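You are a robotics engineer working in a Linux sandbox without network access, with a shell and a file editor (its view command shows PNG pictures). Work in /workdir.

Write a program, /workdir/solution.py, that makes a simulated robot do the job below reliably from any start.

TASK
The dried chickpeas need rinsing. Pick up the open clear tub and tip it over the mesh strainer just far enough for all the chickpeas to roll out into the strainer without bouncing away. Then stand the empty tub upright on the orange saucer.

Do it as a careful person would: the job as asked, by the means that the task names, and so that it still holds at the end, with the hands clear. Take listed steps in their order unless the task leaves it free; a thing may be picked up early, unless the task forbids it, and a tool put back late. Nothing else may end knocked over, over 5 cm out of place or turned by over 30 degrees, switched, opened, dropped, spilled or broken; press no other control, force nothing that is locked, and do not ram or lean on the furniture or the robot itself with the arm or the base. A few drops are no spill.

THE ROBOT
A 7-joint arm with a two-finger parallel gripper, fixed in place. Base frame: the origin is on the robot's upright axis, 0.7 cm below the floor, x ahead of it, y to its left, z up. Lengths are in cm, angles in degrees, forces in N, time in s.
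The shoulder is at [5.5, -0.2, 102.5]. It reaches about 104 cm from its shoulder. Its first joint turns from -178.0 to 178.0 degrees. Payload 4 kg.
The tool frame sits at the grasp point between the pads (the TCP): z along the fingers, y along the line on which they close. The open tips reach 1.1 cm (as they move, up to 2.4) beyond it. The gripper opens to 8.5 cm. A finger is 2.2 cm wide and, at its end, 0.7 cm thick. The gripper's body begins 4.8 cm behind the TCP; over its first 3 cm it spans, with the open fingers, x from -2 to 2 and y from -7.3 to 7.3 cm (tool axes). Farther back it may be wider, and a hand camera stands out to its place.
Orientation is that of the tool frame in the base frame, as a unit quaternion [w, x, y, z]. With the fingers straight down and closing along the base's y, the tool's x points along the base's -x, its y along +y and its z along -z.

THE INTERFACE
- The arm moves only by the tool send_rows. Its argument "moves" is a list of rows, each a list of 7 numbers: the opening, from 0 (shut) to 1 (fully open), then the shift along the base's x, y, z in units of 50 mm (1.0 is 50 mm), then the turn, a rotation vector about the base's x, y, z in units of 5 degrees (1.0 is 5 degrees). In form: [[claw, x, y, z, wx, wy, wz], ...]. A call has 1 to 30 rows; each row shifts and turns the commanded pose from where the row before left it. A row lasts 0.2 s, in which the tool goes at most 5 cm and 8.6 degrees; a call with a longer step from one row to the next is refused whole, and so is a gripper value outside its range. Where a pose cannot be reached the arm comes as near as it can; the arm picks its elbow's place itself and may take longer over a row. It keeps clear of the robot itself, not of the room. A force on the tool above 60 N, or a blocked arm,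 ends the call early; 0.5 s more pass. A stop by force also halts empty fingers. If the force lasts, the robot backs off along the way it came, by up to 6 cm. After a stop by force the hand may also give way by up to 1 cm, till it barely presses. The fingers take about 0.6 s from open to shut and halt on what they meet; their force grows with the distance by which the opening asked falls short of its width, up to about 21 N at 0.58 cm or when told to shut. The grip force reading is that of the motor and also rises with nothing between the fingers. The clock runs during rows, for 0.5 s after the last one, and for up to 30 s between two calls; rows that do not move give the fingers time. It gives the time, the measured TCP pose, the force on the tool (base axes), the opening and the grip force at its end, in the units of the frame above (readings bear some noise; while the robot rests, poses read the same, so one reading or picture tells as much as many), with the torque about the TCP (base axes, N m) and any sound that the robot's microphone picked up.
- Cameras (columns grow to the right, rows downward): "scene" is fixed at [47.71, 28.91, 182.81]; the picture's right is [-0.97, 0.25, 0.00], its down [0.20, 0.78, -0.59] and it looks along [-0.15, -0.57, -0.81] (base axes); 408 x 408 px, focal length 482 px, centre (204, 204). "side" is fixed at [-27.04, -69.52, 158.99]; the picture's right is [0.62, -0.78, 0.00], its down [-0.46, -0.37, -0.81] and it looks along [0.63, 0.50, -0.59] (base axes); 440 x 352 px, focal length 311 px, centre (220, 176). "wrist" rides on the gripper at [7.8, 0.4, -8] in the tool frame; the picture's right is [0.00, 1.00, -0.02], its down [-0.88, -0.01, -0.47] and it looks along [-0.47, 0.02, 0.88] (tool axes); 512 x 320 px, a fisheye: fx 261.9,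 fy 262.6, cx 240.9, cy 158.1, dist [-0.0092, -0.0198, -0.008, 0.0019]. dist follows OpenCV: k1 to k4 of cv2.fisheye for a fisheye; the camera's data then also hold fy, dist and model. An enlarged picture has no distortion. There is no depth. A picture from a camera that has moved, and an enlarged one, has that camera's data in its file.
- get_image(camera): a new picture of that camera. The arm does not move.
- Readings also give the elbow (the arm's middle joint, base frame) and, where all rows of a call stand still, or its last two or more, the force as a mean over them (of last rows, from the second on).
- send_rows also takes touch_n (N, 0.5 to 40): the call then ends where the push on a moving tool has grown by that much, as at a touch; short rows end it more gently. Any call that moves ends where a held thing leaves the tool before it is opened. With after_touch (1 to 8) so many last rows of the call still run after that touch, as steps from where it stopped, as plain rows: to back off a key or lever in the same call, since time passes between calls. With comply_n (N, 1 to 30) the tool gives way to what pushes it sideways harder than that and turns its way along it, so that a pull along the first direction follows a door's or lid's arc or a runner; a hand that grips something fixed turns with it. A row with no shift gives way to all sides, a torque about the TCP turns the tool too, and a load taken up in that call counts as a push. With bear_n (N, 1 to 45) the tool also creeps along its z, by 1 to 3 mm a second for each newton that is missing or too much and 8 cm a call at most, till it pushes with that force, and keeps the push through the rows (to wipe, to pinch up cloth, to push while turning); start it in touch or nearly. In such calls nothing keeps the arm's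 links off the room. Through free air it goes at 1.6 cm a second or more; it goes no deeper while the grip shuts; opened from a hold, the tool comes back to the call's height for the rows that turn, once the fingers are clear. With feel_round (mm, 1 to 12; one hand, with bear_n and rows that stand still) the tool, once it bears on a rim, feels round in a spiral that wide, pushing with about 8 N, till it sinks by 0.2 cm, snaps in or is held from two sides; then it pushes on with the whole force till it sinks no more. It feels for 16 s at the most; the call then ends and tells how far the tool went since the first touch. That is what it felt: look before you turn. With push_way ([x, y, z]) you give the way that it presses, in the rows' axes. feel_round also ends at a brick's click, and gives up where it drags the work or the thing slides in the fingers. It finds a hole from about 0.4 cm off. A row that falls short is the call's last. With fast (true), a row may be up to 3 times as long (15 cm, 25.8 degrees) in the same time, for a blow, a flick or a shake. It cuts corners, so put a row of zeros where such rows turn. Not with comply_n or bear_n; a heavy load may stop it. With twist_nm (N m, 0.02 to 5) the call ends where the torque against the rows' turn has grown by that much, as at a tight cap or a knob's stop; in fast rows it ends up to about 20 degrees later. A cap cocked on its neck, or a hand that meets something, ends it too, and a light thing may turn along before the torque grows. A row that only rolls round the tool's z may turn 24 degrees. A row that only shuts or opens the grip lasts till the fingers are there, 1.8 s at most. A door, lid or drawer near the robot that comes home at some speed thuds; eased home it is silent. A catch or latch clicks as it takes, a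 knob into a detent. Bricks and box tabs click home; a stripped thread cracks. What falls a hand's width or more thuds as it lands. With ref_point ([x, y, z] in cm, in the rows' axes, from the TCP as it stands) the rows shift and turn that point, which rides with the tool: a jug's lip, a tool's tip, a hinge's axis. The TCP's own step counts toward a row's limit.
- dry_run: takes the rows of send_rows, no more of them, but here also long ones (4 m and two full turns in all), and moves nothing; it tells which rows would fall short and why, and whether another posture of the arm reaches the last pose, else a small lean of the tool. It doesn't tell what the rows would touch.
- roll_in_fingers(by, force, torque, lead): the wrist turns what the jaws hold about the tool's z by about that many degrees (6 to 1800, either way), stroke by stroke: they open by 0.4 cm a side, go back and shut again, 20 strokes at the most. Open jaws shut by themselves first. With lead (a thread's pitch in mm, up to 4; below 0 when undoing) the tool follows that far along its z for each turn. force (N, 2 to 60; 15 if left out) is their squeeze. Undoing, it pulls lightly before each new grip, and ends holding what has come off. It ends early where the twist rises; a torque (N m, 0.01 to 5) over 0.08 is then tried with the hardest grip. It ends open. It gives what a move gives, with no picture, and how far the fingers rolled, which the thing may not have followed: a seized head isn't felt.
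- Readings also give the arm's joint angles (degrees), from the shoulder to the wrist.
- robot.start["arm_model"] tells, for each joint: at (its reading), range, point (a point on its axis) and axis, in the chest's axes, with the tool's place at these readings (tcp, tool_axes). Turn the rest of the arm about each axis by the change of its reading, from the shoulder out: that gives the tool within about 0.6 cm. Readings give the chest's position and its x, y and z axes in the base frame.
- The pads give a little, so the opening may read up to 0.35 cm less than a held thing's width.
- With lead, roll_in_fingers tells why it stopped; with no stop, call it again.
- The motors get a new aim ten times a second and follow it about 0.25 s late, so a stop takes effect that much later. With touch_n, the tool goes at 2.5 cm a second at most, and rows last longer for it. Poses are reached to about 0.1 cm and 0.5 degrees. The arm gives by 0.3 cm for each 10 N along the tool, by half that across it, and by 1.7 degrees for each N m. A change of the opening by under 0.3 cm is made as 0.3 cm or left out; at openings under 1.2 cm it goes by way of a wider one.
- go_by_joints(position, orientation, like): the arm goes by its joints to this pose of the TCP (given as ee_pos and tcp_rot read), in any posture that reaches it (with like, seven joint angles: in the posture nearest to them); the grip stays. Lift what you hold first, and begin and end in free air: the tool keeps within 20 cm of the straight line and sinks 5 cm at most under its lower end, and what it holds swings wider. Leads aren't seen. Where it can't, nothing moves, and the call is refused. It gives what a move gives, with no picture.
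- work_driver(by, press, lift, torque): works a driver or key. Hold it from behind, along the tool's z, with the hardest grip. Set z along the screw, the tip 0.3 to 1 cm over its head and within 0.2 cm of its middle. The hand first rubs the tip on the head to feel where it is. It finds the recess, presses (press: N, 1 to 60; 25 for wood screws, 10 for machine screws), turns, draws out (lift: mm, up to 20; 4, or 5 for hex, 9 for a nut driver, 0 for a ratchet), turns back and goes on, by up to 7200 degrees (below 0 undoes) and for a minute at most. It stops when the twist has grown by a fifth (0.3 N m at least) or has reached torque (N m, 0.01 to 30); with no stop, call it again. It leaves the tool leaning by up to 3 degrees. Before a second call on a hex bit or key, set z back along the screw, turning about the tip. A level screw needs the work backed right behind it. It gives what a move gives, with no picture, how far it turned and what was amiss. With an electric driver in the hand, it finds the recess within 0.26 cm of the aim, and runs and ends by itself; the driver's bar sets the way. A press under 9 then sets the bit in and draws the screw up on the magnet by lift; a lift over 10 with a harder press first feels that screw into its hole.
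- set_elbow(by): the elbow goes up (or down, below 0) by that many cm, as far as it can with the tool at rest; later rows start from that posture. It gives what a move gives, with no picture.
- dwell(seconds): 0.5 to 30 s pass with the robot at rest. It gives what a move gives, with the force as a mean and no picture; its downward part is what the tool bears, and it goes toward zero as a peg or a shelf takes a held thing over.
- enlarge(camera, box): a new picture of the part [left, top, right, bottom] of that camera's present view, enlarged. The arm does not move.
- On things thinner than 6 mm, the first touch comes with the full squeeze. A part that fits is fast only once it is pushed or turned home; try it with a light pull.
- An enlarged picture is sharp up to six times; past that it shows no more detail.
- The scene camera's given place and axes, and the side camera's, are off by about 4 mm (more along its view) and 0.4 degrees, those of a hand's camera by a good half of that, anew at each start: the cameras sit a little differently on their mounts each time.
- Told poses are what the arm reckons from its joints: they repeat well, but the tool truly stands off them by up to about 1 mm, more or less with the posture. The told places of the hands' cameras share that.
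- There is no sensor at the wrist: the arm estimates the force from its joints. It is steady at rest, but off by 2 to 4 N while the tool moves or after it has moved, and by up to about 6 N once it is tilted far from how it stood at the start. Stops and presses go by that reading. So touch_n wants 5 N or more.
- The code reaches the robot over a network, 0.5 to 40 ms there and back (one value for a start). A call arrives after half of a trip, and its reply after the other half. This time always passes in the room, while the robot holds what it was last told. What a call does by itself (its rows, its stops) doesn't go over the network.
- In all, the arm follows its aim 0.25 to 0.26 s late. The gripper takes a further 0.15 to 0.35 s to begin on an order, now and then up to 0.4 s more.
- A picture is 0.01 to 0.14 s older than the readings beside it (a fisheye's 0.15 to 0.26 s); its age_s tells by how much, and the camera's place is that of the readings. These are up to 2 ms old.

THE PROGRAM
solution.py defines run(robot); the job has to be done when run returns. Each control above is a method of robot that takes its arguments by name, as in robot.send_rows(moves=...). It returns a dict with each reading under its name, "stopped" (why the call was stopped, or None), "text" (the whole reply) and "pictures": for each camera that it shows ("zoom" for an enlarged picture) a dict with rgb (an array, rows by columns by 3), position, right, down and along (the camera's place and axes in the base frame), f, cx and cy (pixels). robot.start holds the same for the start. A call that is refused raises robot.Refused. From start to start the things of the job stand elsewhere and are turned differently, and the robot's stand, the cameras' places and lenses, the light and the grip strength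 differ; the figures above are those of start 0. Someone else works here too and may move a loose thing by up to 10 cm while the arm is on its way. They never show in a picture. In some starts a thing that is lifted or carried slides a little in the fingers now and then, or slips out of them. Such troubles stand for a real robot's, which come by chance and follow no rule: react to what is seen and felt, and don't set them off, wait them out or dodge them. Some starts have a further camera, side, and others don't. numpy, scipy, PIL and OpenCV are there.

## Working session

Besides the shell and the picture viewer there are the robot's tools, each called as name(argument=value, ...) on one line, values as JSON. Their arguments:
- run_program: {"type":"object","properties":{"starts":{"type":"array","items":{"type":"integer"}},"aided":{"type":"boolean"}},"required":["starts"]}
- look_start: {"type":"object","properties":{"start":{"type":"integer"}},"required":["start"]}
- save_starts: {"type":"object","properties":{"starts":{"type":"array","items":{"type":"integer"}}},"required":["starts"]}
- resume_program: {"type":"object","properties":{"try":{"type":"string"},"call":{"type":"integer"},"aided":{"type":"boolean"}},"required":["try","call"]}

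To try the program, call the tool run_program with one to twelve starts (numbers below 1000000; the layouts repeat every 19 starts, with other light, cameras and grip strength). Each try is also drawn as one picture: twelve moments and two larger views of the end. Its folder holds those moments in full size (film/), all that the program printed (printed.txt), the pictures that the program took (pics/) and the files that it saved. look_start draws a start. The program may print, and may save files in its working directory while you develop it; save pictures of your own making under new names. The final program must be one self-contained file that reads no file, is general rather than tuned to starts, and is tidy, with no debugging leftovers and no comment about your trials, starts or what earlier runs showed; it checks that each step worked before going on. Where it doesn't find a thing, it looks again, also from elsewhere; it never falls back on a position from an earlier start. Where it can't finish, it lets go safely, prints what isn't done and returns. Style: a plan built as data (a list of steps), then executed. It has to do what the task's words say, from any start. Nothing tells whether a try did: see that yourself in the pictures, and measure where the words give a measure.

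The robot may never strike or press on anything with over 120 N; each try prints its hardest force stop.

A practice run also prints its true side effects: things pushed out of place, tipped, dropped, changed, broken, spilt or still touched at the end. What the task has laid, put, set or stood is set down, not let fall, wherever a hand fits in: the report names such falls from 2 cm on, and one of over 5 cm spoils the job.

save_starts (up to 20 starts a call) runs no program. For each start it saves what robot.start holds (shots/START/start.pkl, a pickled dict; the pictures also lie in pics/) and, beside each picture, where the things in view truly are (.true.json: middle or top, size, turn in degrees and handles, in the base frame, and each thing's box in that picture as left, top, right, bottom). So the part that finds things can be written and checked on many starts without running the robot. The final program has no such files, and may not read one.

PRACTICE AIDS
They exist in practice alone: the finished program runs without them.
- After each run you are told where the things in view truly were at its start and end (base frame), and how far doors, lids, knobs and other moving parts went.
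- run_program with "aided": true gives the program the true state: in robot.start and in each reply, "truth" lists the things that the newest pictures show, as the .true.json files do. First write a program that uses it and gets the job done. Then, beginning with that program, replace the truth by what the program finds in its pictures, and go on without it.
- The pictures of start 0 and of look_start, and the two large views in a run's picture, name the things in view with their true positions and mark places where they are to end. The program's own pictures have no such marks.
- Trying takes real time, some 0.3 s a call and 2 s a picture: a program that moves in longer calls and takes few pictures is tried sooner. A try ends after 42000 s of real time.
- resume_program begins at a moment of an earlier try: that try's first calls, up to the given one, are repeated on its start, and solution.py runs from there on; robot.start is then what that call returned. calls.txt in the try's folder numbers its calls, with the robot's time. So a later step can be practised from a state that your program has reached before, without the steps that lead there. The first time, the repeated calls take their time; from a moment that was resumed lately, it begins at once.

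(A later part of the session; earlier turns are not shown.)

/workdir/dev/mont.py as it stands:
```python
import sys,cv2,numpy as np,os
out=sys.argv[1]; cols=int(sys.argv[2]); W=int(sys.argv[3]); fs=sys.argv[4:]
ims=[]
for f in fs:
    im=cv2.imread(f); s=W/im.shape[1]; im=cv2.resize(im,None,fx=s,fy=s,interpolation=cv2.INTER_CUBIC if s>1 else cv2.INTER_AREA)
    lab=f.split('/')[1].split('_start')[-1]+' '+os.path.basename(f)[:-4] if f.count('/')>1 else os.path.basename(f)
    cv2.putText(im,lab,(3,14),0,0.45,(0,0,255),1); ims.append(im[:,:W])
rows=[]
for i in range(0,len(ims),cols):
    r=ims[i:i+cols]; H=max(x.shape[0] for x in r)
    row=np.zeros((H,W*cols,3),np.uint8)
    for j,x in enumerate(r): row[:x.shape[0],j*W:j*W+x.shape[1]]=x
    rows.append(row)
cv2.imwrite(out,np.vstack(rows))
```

View /workdir/runs/018_start1901/film.png

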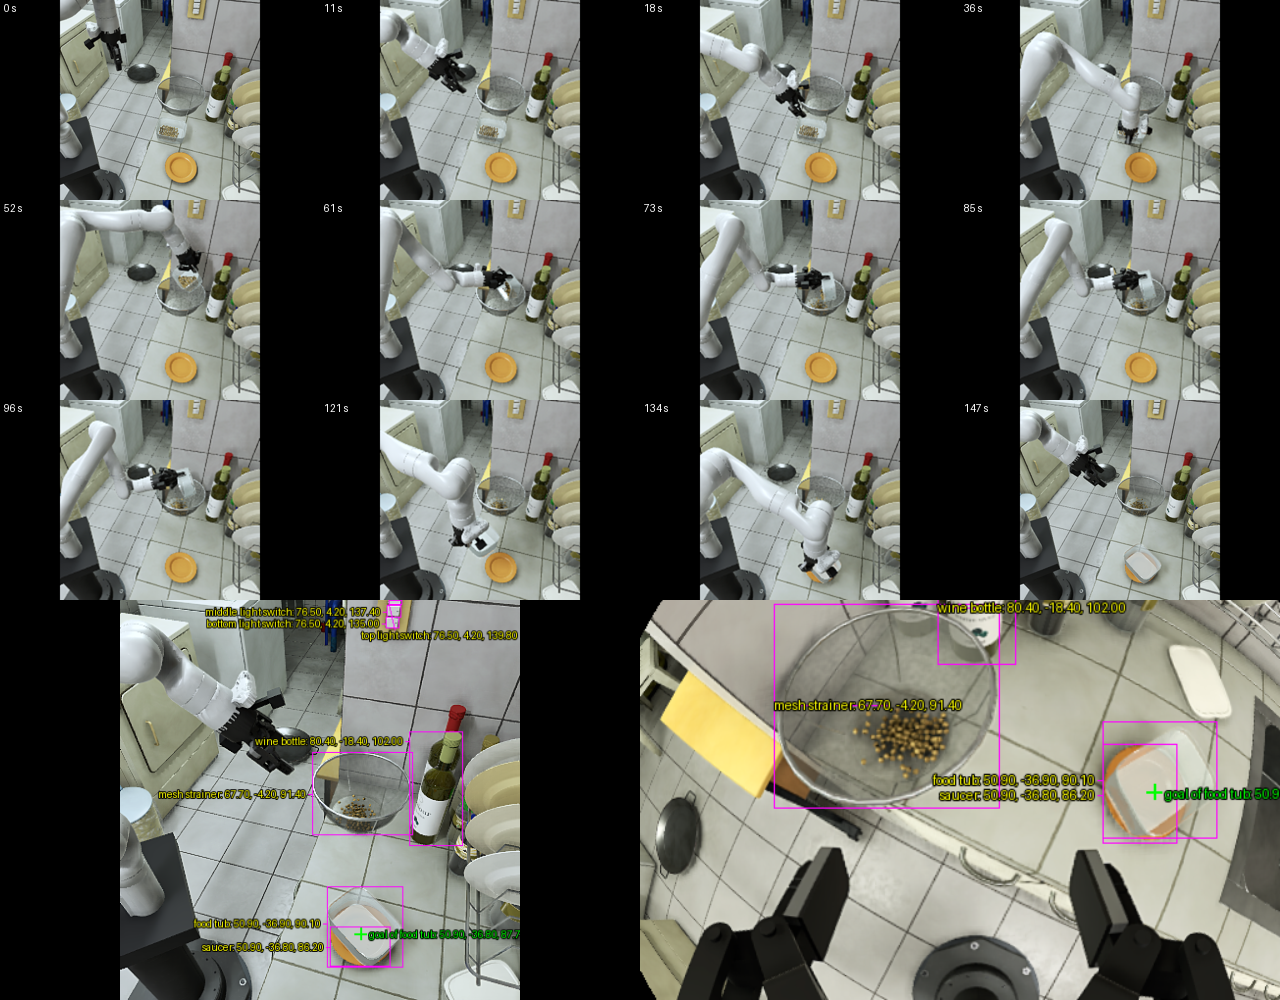

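View /workdir/dev/m.png

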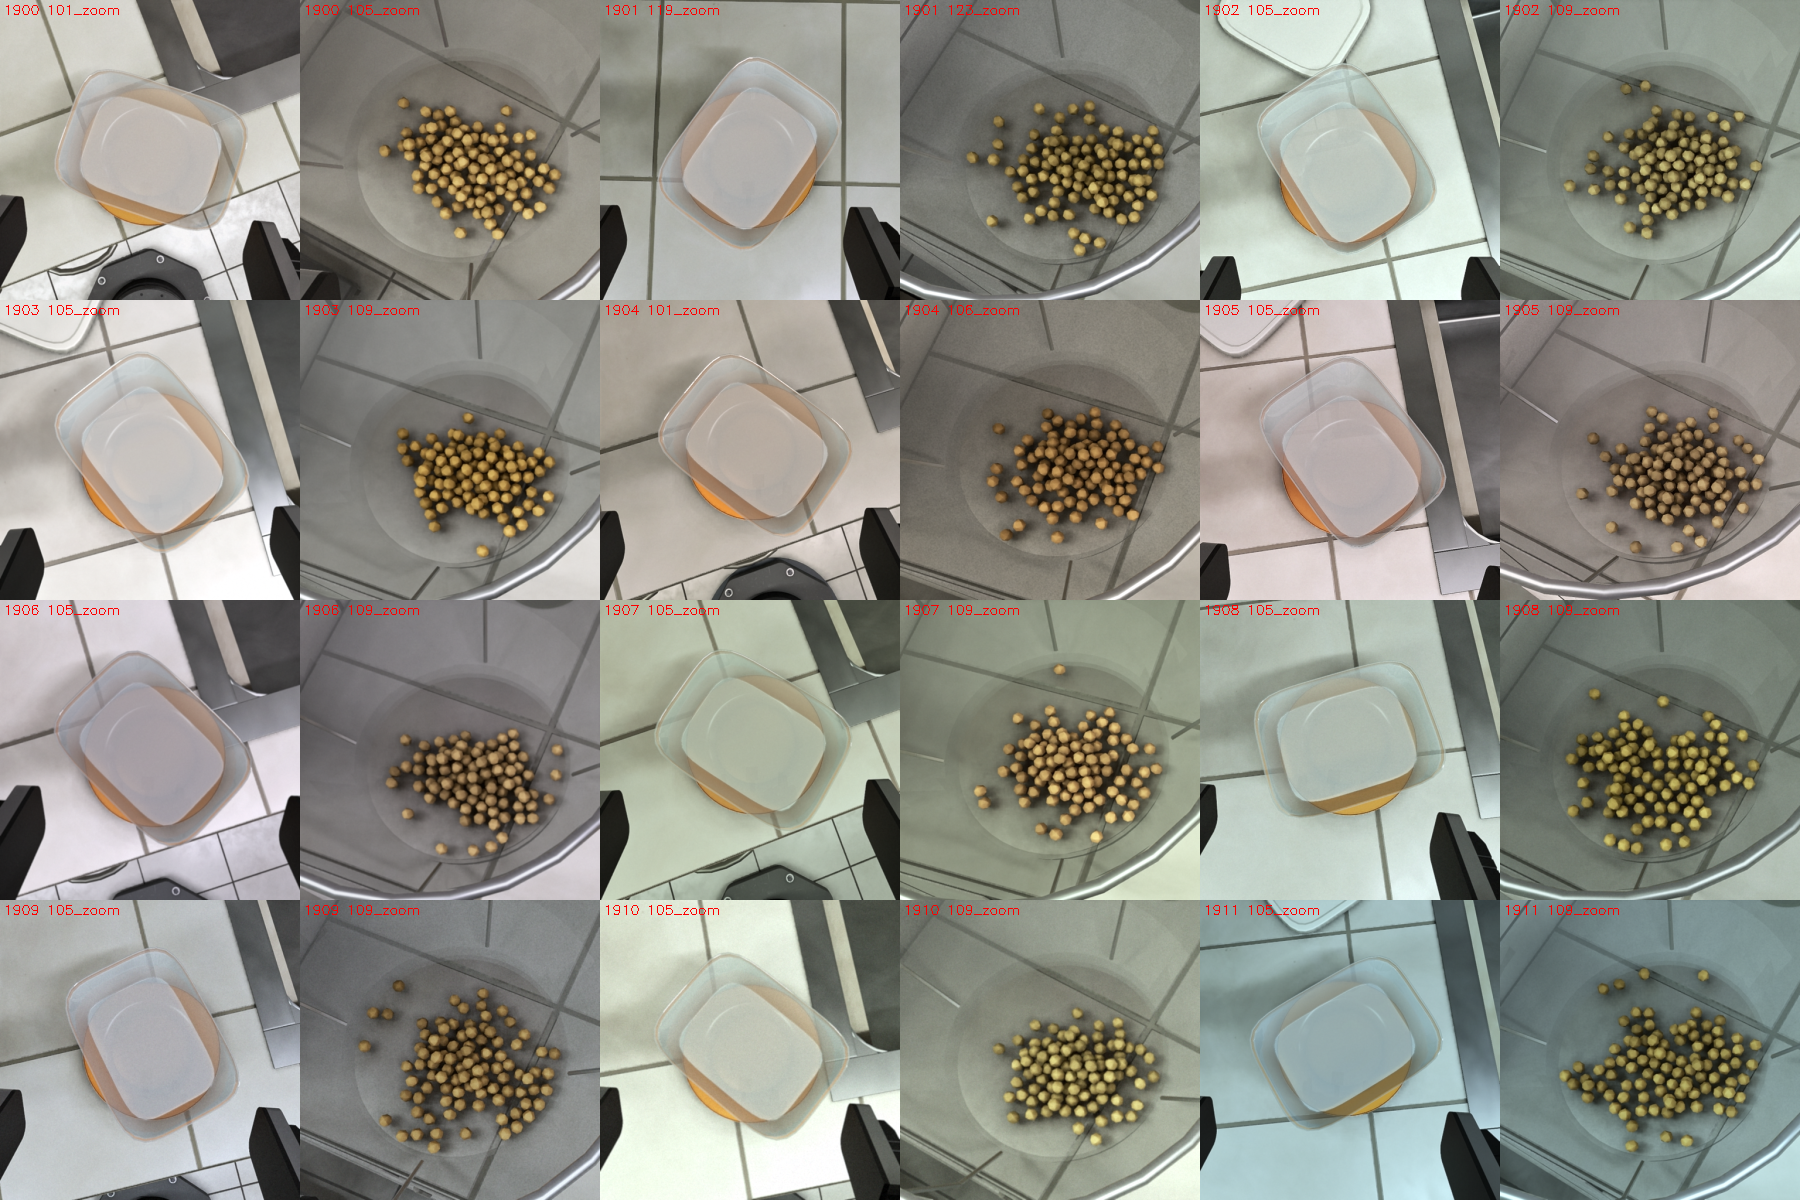

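run_program(starts=[1912,1913,1914,1915,1916,1917,1918,271828,314159,577215,661803,914213])

```text
start 1912: the program ran to its end; ended at 147 s after 91 calls; force stops 0; side effects: none; picture: runs/019_start1912/film.png
truly, at the start (base frame, cm): food tub middle [56.6, -35.1, 89.1], turned -65.0 degrees; mesh strainer middle [64.8, -10.2, 92.1], turned -51.0 degrees; saucer middle [36.7, -45.1, 86.9], turned -121.0 degrees; bottom light switch middle [73.3, -0.3, 135.7], turned to 20.0 degrees (shut 0.0, open 20.0); middle light switch middle [73.3, -0.3, 138.1], turned to 20.0 degrees (shut 0.0, open 20.0); top light switch middle [73.3, -0.3, 140.5], turned to 20.0 degrees (shut 0.0, open 20.0)
truly, at the end (base frame, cm): food tub middle [36.8, -44.9, 90.9], turned 150.0 degrees; mesh strainer middle [64.8, -10.2, 92.1], turned -51.0 degrees; saucer middle [36.7, -45.1, 86.9], turned -121.0 degrees; bottom light switch middle [73.3, -0.3, 135.7], turned to 20.0 degrees (shut 0.0, open 20.0); middle light switch middle [73.3, -0.3, 138.1], turned to 20.0 degrees (shut 0.0, open 20.0); top light switch middle [73.3, -0.3, 140.5], turned to 20.0 degrees (shut 0.0, open 20.0); wine bottle middle [78.2, -22.6, 102.7], turned -67.0 degrees
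truly, parts that move: bottom light switch turns from 0 (shut) to 20 (open) degrees: 20 at the start, 20 to 20 on the way, 20 at the end; middle light switch turns from 0 (shut) to 20 (open) degrees: 20 at the start, 20 to 20 on the way, 20 at the end; top light switch turns from 0 (shut) to 20 (open) degrees: 20 at the start, 20 to 20 on the way, 20 at the end
Done: the tub is emptied and stands on the saucer.

start 1913: the program ran to its end; ended at 156 s after 93 calls; force stops 0; side effects: none; picture: runs/019_start1913/film.png
truly, at the start (base frame, cm): food tub middle [57.4, -36.3, 89.6], turned 113.0 degrees; mesh strainer middle [68.0, -11.6, 92.6], turned -58.0 degrees; saucer middle [51.3, -52.6, 87.3], turned 44.0 degrees; bottom light switch middle [76.7, -1.2, 136.2], turned to 20.0 degrees (shut 0.0, open 20.0); middle light switch middle [76.7, -1.2, 138.6], turned to 20.0 degrees (shut 0.0, open 20.0); top light switch middle [76.7, -1.2, 141.0], turned to 20.0 degrees (shut 0.0, open 20.0)
truly, at the end (base frame, cm): food tub middle [51.4, -52.8, 91.3], turned 15.0 degrees; mesh strainer middle [68.0, -11.6, 92.6], turned -58.0 degrees; saucer middle [51.3, -52.6, 87.3], turned 44.0 degrees; bottom light switch middle [76.7, -1.2, 136.2], turned to 20.0 degrees (shut 0.0, open 20.0); middle light switch middle [76.7, -1.2, 138.6], turned to 20.0 degrees (shut 0.0, open 20.0); top light switch middle [76.7, -1.2, 141.0], turned to 20.0 degrees (shut 0.0, open 20.0); wine bottle middle [80.7, -25.5, 103.2], turned -42.0 degrees
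truly, parts that move: bottom light switch turns from 0 (shut) to 20 (open) degrees: 20 at the start, 20 to 20 on the way, 20 at the end; middle light switch turns from 0 (shut) to 20 (open) degrees: 20 at the start, 20 to 20 on the way, 20 at the end; top light switch turns from 0 (shut) to 20 (open) degrees: 20 at the start, 20 to 20 on the way, 20 at the end
Done: the tub is emptied and stands on the saucer.

start 1914: the program ran to its end; ended at 144 s after 91 calls; force stops 0; side effects: none; picture: runs/019_start1914/film.png
truly, at the start (base frame, cm): food tub middle [55.1, -37.0, 90.2], turned -42.0 degrees; mesh strainer middle [63.8, -14.2, 93.2], turned -56.0 degrees; saucer middle [38.7, -55.6, 88.0], turned -58.0 degrees
truly, at the end (base frame, cm): food tub middle [38.7, -55.8, 91.9], turned -30.0 degrees; mesh strainer middle [63.8, -14.2, 93.2], turned -56.0 degrees; saucer middle [38.6, -55.6, 88.0], turned -58.0 degrees; bottom light switch middle [73.5, -5.7, 136.8], turned to 20.0 degrees (shut 0.0, open 20.0); middle light switch middle [73.5, -5.7, 139.2], turned to 20.0 degrees (shut 0.0, open 20.0); top light switch middle [73.5, -5.7, 141.6], turned to 20.0 degrees (shut 0.0, open 20.0); wine bottle middle [77.3, -26.8, 103.8], turned -65.0 degrees
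truly, parts that move: bottom light switch turns from 0 (shut) to 20 (open) degrees: 20 at the start, 20 to 20 on the way, 20 at the end; middle light switch turns from 0 (shut) to 20 (open) degrees: 20 at the start, 20 to 20 on the way, 20 at the end; top light switch turns from 0 (shut) to 20 (open) degrees: 20 at the start, 20 to 20 on the way, 20 at the end
Done: the tub is emptied and stands on the saucer.

start 1915: the program ran to its end; ended at 135 s after 87 calls; force stops 0; side effects: none; picture: runs/019_start1915/film.png
truly, at the start (base frame, cm): food tub middle [59.0, -35.7, 89.7], turned -40.0 degrees; mesh strainer middle [65.3, -10.3, 92.7], turned -39.0 degrees; saucer middle [41.1, -53.4, 87.5], turned 177.0 degrees
truly, at the end (base frame, cm): food tub middle [41.2, -53.3, 91.4], turned -16.0 degrees; mesh strainer middle [65.3, -10.3, 92.7], turned -39.0 degrees; saucer middle [41.0, -53.2, 87.5], turned 176.0 degrees; bottom light switch middle [74.0, -2.2, 136.3], turned to 20.0 degrees (shut 0.0, open 20.0); middle light switch middle [74.0, -2.2, 138.7], turned to 20.0 degrees (shut 0.0, open 20.0); top light switch middle [74.0, -2.2, 141.1], turned to 20.0 degrees (shut 0.0, open 20.0); wine bottle middle [79.1, -25.1, 103.3], turned -51.0 degrees
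truly, parts that move: bottom light switch turns from 0 (shut) to 20 (open) degrees: 20 at the start, 20 to 20 on the way, 20 at the end; middle light switch turns from 0 (shut) to 20 (open) degrees: 20 at the start, 20 to 20 on the way, 20 at the end; top light switch turns from 0 (shut) to 20 (open) degrees: 20 at the start, 20 to 20 on the way, 20 at the end
Done: the tub is emptied and stands on the saucer.

start 1916: the program ran to its end; ended at 140 s after 93 calls; force stops 0; side effects: none; picture: runs/019_start1916/film.png
truly, at the start (base frame, cm): food tub middle [49.4, -31.9, 88.7], turned -168.0 degrees; mesh strainer middle [64.7, -15.0, 91.7], turned -29.0 degrees; saucer middle [45.7, -60.3, 86.5], turned 137.0 degrees; bottom light switch middle [73.8, -4.7, 135.3], turned to 20.0 degrees (shut 0.0, open 20.0); middle light switch middle [73.8, -4.7, 137.7], turned to 20.0 degrees (shut 0.0, open 20.0); top light switch middle [73.8, -4.7, 140.1], turned to 20.0 degrees (shut 0.0, open 20.0)
truly, at the end (base frame, cm): food tub middle [46.0, -60.2, 90.4], turned 164.0 degrees; mesh strainer middle [64.7, -15.0, 91.7], turned -29.0 degrees; saucer middle [45.6, -60.2, 86.5], turned 137.0 degrees; bottom light switch middle [73.8, -4.7, 135.3], turned to 20.0 degrees (shut 0.0, open 20.0); middle light switch middle [73.8, -4.7, 137.7], turned to 20.0 degrees (shut 0.0, open 20.0); top light switch middle [73.8, -4.7, 140.1], turned to 20.0 degrees (shut 0.0, open 20.0); wine bottle middle [79.1, -25.5, 102.3], turned -61.0 degrees
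truly, parts that move: bottom light switch turns from 0 (shut) to 20 (open) degrees: 20 at the start, 20 to 20 on the way, 20 at the end; middle light switch turns from 0 (shut) to 20 (open) degrees: 20 at the start, 20 to 20 on the way, 20 at the end; top light switch turns from 0 (shut) to 20 (open) degrees: 20 at the start, 20 to 20 on the way, 20 at the end
Done: the tub is emptied and stands on the saucer.

start 1917: the program ran to its end; ended at 137 s after 91 calls; force stops 0; side effects: none; picture: runs/019_start1917/film.png
truly, at the start (base frame, cm): food tub middle [46.3, -24.5, 89.8], turned 129.0 degrees; mesh strainer middle [62.5, -10.2, 92.8], turned -58.0 degrees; saucer middle [35.4, -50.1, 87.6], turned -111.0 degrees; bottom light switch middle [72.4, -1.6, 136.4], turned to 20.0 degrees (shut 0.0, open 20.0); middle light switch middle [72.4, -1.6, 138.8], turned to 20.0 degrees (shut 0.0, open 20.0)
truly, at the end (base frame, cm): food tub middle [35.4, -50.1, 91.6], turned -90.0 degrees; mesh strainer middle [62.5, -10.2, 92.8], turned -58.0 degrees; saucer middle [35.4, -50.2, 87.6], turned -111.0 degrees; bottom light switch middle [72.4, -1.6, 136.4], turned to 20.0 degrees (shut 0.0, open 20.0); middle light switch middle [72.4, -1.6, 138.8], turned to 20.0 degrees (shut 0.0, open 20.0); wine bottle middle [74.7, -24.2, 103.4], turned -54.0 degrees; peppercorn jar middle [73.2, -34.4, 95.7], turned -137.0 degrees; wine bottle middle [82.0, -16.0, 103.4], turned -84.0 degrees; melamine plate middle [74.1, -45.9, 119.2], turned -43.0 degrees; melamine plate middle [77.2, -43.0, 120.0], turned -43.0 degrees; melamine plate middle [67.7, -52.0, 118.5], turned -44.0 degrees
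truly, parts that move: bottom light switch turns from 0 (shut) to 20 (open) degrees: 20 at the start, 20 to 20 on the way, 20 at the end; middle light switch turns from 0 (shut) to 20 (open) degrees: 20 at the start, 20 to 20 on the way, 20 at the end; top light switch turns from 0 (shut) to 20 (open) degrees: 20 at the start, 20 to 20 on the way, 20 at the end
Done: the tub is emptied and stands on the saucer.

start 1918: the program ran to its end; ended at 138 s after 91 calls; force stops 0; side effects: none; picture: runs/019_start1918/film.png
truly, at the start (base frame, cm): food tub middle [47.8, -33.8, 90.0], turned 0.0 degrees; mesh strainer middle [63.9, -14.1, 93.1], turned -64.0 degrees; saucer middle [37.6, -56.0, 87.8], turned -44.0 degrees
truly, at the end (base frame, cm): food tub middle [37.8, -56.2, 91.8], turned -30.0 degrees; mesh strainer middle [63.9, -14.1, 93.1], turned -64.0 degrees; saucer middle [37.5, -56.0, 87.8], turned -44.0 degrees; bottom light switch middle [73.9, -5.4, 136.6], turned to 20.0 degrees (shut 0.0, open 20.0); middle light switch middle [73.9, -5.4, 139.0], turned to 20.0 degrees (shut 0.0, open 20.0); top light switch middle [73.9, -5.4, 141.4], turned to 20.0 degrees (shut 0.0, open 20.0); wine bottle middle [75.7, -31.0, 103.7], turned -37.0 degrees; wine bottle middle [81.7, -20.2, 103.7], turned -91.0 degrees; melamine plate middle [72.3, -49.6, 119.4], turned -47.0 degrees; melamine plate middle [75.7, -46.9, 120.2], turned -48.0 degrees; melamine plate middle [65.5, -55.3, 118.7], turned -48.0 degrees
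truly, parts that move: bottom light switch turns from 0 (shut) to 20 (open) degrees: 20 at the start, 20 to 20 on the way, 20 at the end; middle light switch turns from 0 (shut) to 20 (open) degrees: 20 at the start, 20 to 20 on the way, 20 at the end; top light switch turns from 0 (shut) to 20 (open) degrees: 20 at the start, 20 to 20 on the way, 20 at the end
Done: the tub is emptied and stands on the saucer.

start 271828: the program ran to its end; ended at 146 s after 91 calls; force stops 0; side effects: none; picture: runs/019_start271828/film.png
truly, at the start (base frame, cm): food tub middle [55.1, -37.0, 90.2], turned -42.0 degrees; mesh strainer middle [63.8, -14.2, 93.2], turned -56.0 degrees; saucer middle [38.7, -55.6, 88.0], turned -58.0 degrees; bottom light switch middle [73.5, -5.7, 136.8], turned to 20.0 degrees (shut 0.0, open 20.0); middle light switch middle [73.5, -5.7, 139.2], turned to 20.0 degrees (shut 0.0, open 20.0); top light switch middle [73.5, -5.7, 141.6], turned to 20.0 degrees (shut 0.0, open 20.0)
truly, at the end (base frame, cm): food tub middle [38.7, -55.7, 91.9], turned -30.0 degrees; mesh strainer middle [63.8, -14.2, 93.2], turned -56.0 degrees; saucer middle [38.6, -55.6, 88.0], turned -58.0 degrees; bottom light switch middle [73.5, -5.7, 136.8], turned to 20.0 degrees (shut 0.0, open 20.0); middle light switch middle [73.5, -5.7, 139.2], turned to 20.0 degrees (shut 0.0, open 20.0); top light switch middle [73.5, -5.7, 141.6], turned to 20.0 degrees (shut 0.0, open 20.0); wine bottle middle [77.3, -26.8, 103.8], turned -65.0 degrees
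truly, parts that move: bottom light switch turns from 0 (shut) to 20 (open) degrees: 20 at the start, 20 to 20 on the way, 20 at the end; middle light switch turns from 0 (shut) to 20 (open) degrees: 20 at the start, 20 to 20 on the way, 20 at the end; top light switch turns from 0 (shut) to 20 (open) degrees: 20 at the start, 20 to 20 on the way, 20 at the end
Done: the tub is emptied and stands on the saucer.

start 314159: the program ran to its end; ended at 147 s after 87 calls; force stops 0; side effects: none; picture: runs/019_start314159/film.png
truly, at the start (base frame, cm): food tub middle [57.4, -36.3, 89.6], turned 113.0 degrees; mesh strainer middle [68.0, -11.5, 92.6], turned -58.0 degrees; saucer middle [51.4, -52.6, 87.3], turned 44.0 degrees
truly, at the end (base frame, cm): food tub middle [51.4, -52.6, 91.3], turned 14.0 degrees; mesh strainer middle [68.0, -11.5, 92.6], turned -58.0 degrees; saucer middle [51.4, -52.7, 87.3], turned 44.0 degrees; bottom light switch middle [76.7, -1.1, 136.2], turned to 20.0 degrees (shut 0.0, open 20.0); middle light switch middle [76.7, -1.1, 138.6], turned to 20.0 degrees (shut 0.0, open 20.0); top light switch middle [76.7, -1.1, 141.0], turned to 20.0 degrees (shut 0.0, open 20.0); wine bottle middle [80.8, -25.4, 103.2], turned -42.0 degrees
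truly, parts that move: bottom light switch turns from 0 (shut) to 20 (open) degrees: 20 at the start, 20 to 20 on the way, 20 at the end; middle light switch turns from 0 (shut) to 20 (open) degrees: 20 at the start, 20 to 20 on the way, 20 at the end; top light switch turns from 0 (shut) to 20 (open) degrees: 20 at the start, 20 to 20 on the way, 20 at the end
Done: the tub is emptied and stands on the saucer.

start 577215: the program ran to its end; ended at 144 s after 91 calls; force stops 0; side effects: none; picture: runs/019_start577215/film.png
truly, at the start (base frame, cm): food tub middle [55.1, -37.0, 90.2], turned -42.0 degrees; mesh strainer middle [63.8, -14.2, 93.2], turned -56.0 degrees; saucer middle [38.7, -55.6, 88.0], turned -58.0 degrees
truly, at the end (base frame, cm): food tub middle [38.6, -55.7, 92.0], turned -30.0 degrees; mesh strainer middle [63.8, -14.2, 93.2], turned -56.0 degrees; saucer middle [38.7, -55.7, 88.0], turned -58.0 degrees; bottom light switch middle [73.5, -5.7, 136.8], turned to 20.0 degrees (shut 0.0, open 20.0); middle light switch middle [73.5, -5.7, 139.2], turned to 20.0 degrees (shut 0.0, open 20.0); top light switch middle [73.5, -5.7, 141.6], turned to 20.0 degrees (shut 0.0, open 20.0); wine bottle middle [77.3, -26.8, 103.8], turned -65.0 degrees
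truly, parts that move: bottom light switch turns from 0 (shut) to 20 (open) degrees: 20 at the start, 20 to 20 on the way, 20 at the end; middle light switch turns from 0 (shut) to 20 (open) degrees: 20 at the start, 20 to 20 on the way, 20 at the end; top light switch turns from 0 (shut) to 20 (open) degrees: 20 at the start, 20 to 20 on the way, 20 at the end
Done: the tub is emptied and stands on the saucer.

start 661803: the program ran to its end; ended at 142 s after 91 calls; force stops 0; side effects: none; picture: runs/019_start661803/film.png
truly, at the start (base frame, cm): food tub middle [55.1, -37.0, 90.2], turned -42.0 degrees; mesh strainer middle [63.8, -14.2, 93.2], turned -56.0 degrees; saucer middle [38.7, -55.6, 88.0], turned -58.0 degrees; bottom light switch middle [73.5, -5.7, 136.8], turned to 20.0 degrees (shut 0.0, open 20.0); middle light switch middle [73.5, -5.7, 139.2], turned to 20.0 degrees (shut 0.0, open 20.0); top light switch middle [73.5, -5.7, 141.6], turned to 20.0 degrees (shut 0.0, open 20.0)
truly, at the end (base frame, cm): food tub middle [38.8, -55.7, 91.9], turned -31.0 degrees; mesh strainer middle [63.8, -14.2, 93.2], turned -56.0 degrees; saucer middle [38.6, -55.5, 88.0], turned -58.0 degrees; bottom light switch middle [73.5, -5.7, 136.8], turned to 20.0 degrees (shut 0.0, open 20.0); middle light switch middle [73.5, -5.7, 139.2], turned to 20.0 degrees (shut 0.0, open 20.0); top light switch middle [73.5, -5.7, 141.6], turned to 20.0 degrees (shut 0.0, open 20.0); wine bottle middle [77.3, -26.8, 103.8], turned -65.0 degrees
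truly, parts that move: bottom light switch turns from 0 (shut) to 20 (open) degrees: 20 at the start, 20 to 20 on the way, 20 at the end; middle light switch turns from 0 (shut) to 20 (open) degrees: 20 at the start, 20 to 20 on the way, 20 at the end; top light switch turns from 0 (shut) to 20 (open) degrees: 20 at the start, 20 to 20 on the way, 20 at the end
Done: the tub is emptied and stands on the saucer.

start 914213: the program ran to its end; ended at 137 s after 91 calls; force stops 0; side effects: none; picture: runs/019_start914213/film.png
truly, at the start (base frame, cm): food tub middle [46.0, -38.0, 89.7], turned 155.0 degrees; mesh strainer middle [59.6, -15.1, 92.7], turned -55.0 degrees; saucer middle [32.4, -48.6, 87.4], turned 124.0 degrees
truly, at the end (base frame, cm): food tub middle [32.6, -48.8, 91.4], turned 150.0 degrees; mesh strainer middle [59.6, -15.1, 92.7], turned -55.0 degrees; saucer middle [32.4, -48.6, 87.4], turned 124.0 degrees; bottom light switch middle [69.5, -6.8, 136.2], turned to 20.0 degrees (shut 0.0, open 20.0); middle light switch middle [69.5, -6.8, 138.6], turned to 20.0 degrees (shut 0.0, open 20.0); top light switch middle [69.5, -6.8, 141.0], turned to 20.0 degrees (shut 0.0, open 20.0); wine bottle middle [74.2, -31.7, 103.3], turned -43.0 degrees; wine bottle middle [80.1, -22.1, 103.3], turned -94.0 degrees; melamine plate middle [71.8, -51.0, 119.1], turned -42.0 degrees; melamine plate middle [74.9, -48.0, 119.9], turned -42.0 degrees
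truly, parts that move: bottom light switch turns from 0 (shut) to 20 (open) degrees: 20 at the start, 20 to 20 on the way, 20 at the end; middle light switch turns from 0 (shut) to 20 (open) degrees: 20 at the start, 20 to 20 on the way, 20 at the end; top light switch turns from 0 (shut) to 20 (open) degrees: 20 at the start, 20 to 20 on the way, 20 at the end
Done: the tub is emptied and stands on the saucer.
```

```bash
cd /workdir && f=""; for d in runs/019_start*; do f="$f $(ls $d/pics/*zoom*.png | tail -2 | tr '\n' ' ')"; done; python3 dev/mont.py dev/m.png 6 280 $f
f=""; for d in runs/018_start* runs/019_start*; do f="$f $(ls $d/pics/*wrist*.png | tail -1 | tr '\n' ' ')"; done; python3 dev/mont.py dev/m2.png 4 480 $f; head -30 runs/019_start1913/calls.txt; cat runs/019_start1913/pics/0[34]*wrist.json | head -30; cat runs/01[89]_*/printed.txt | sort | uniq -c
```

```text
1 1.0 s dwell
2 1.0 s get_image
3 2.1 s dwell
4 2.1 s get_image
5 8.8 s send_rows
6 14.5 s send_rows
7 15.5 s dwell
8 15.5 s get_image
9 16.5 s dwell
10 16.5 s get_image
11 17.6 s dwell
12 17.6 s get_image
13 20.5 s enlarge
14 23.1 s go_by_joints
15 24.1 s dwell
16 24.1 s get_image
17 24.6 s enlarge
18 34.6 s go_by_joints
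19 36.3 s send_rows
20 37.3 s dwell
21 37.3 s get_image
22 39.9 s send_rows
23 40.6 s send_rows
24 44.3 s send_rows
25 45.3 s dwell
26 45.4 s get_image
27 48.0 s send_rows
28 49.9 s send_rows
29 50.9 s dwell
30 50.9 s get_image
{"position": [48.4, -32.04, 98.79], "right": [0.9025, 0.4206, 0.0927], "down": [0.3433, -0.8324, 0.435], "along": [0.2601, -0.3607, -0.8956], "f": 267.0, "cx": 259.6, "cy": 167.6, "fy": 267.8, "dist": [0.0046, -0.0138, -0.0088, 0.0014], "model": "fisheye", "age_s": 0.221}{"position": [48.35, -32.13, 103.28], "right": [0.9026, 0.42, 0.0945], "down": [0.3441, -0.8358, 0.4278], "along": [0.2587, -0.3536, -0.8989], "f": 267.0, "cx": 259.6, "cy": 167.6, "fy": 267.8, "dist": [0.0046, -0.0138, -0.0088, 0.0014], "model": "fisheye", "age_s": 0.21}{"position": [36.84, -22.98, 117.39], "right": [0.9092, 0.4153, 0.0318], "down": [0.3572, -0.8167, 0.4533], "along": [0.2143, -0.4007, -0.8908], "f": 267.0, "cx": 259.6, "cy": 167.6, "fy": 267.8, "dist": [0.0046, -0.0138, -0.0088, 0.0014], "model": "fisheye", "age_s": 0.235}{"position": [68.0, -16.5, 120.5], "right": [-0.8491, 0.1134, -0.5159], "down": [-0.0841, 0.9352, 0.344], "along": [0.5215, 0.3355, -0.7845], "f": 267.0, "cx": 259.6, "cy": 167.6, "fy": 267.8, "dist": [0.0046, -0.0138, -0.0088, 0.0014], "model": "fisheye", "age_s": 0.238}     24 Done: the tub is emptied and stands on the saucer.
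```

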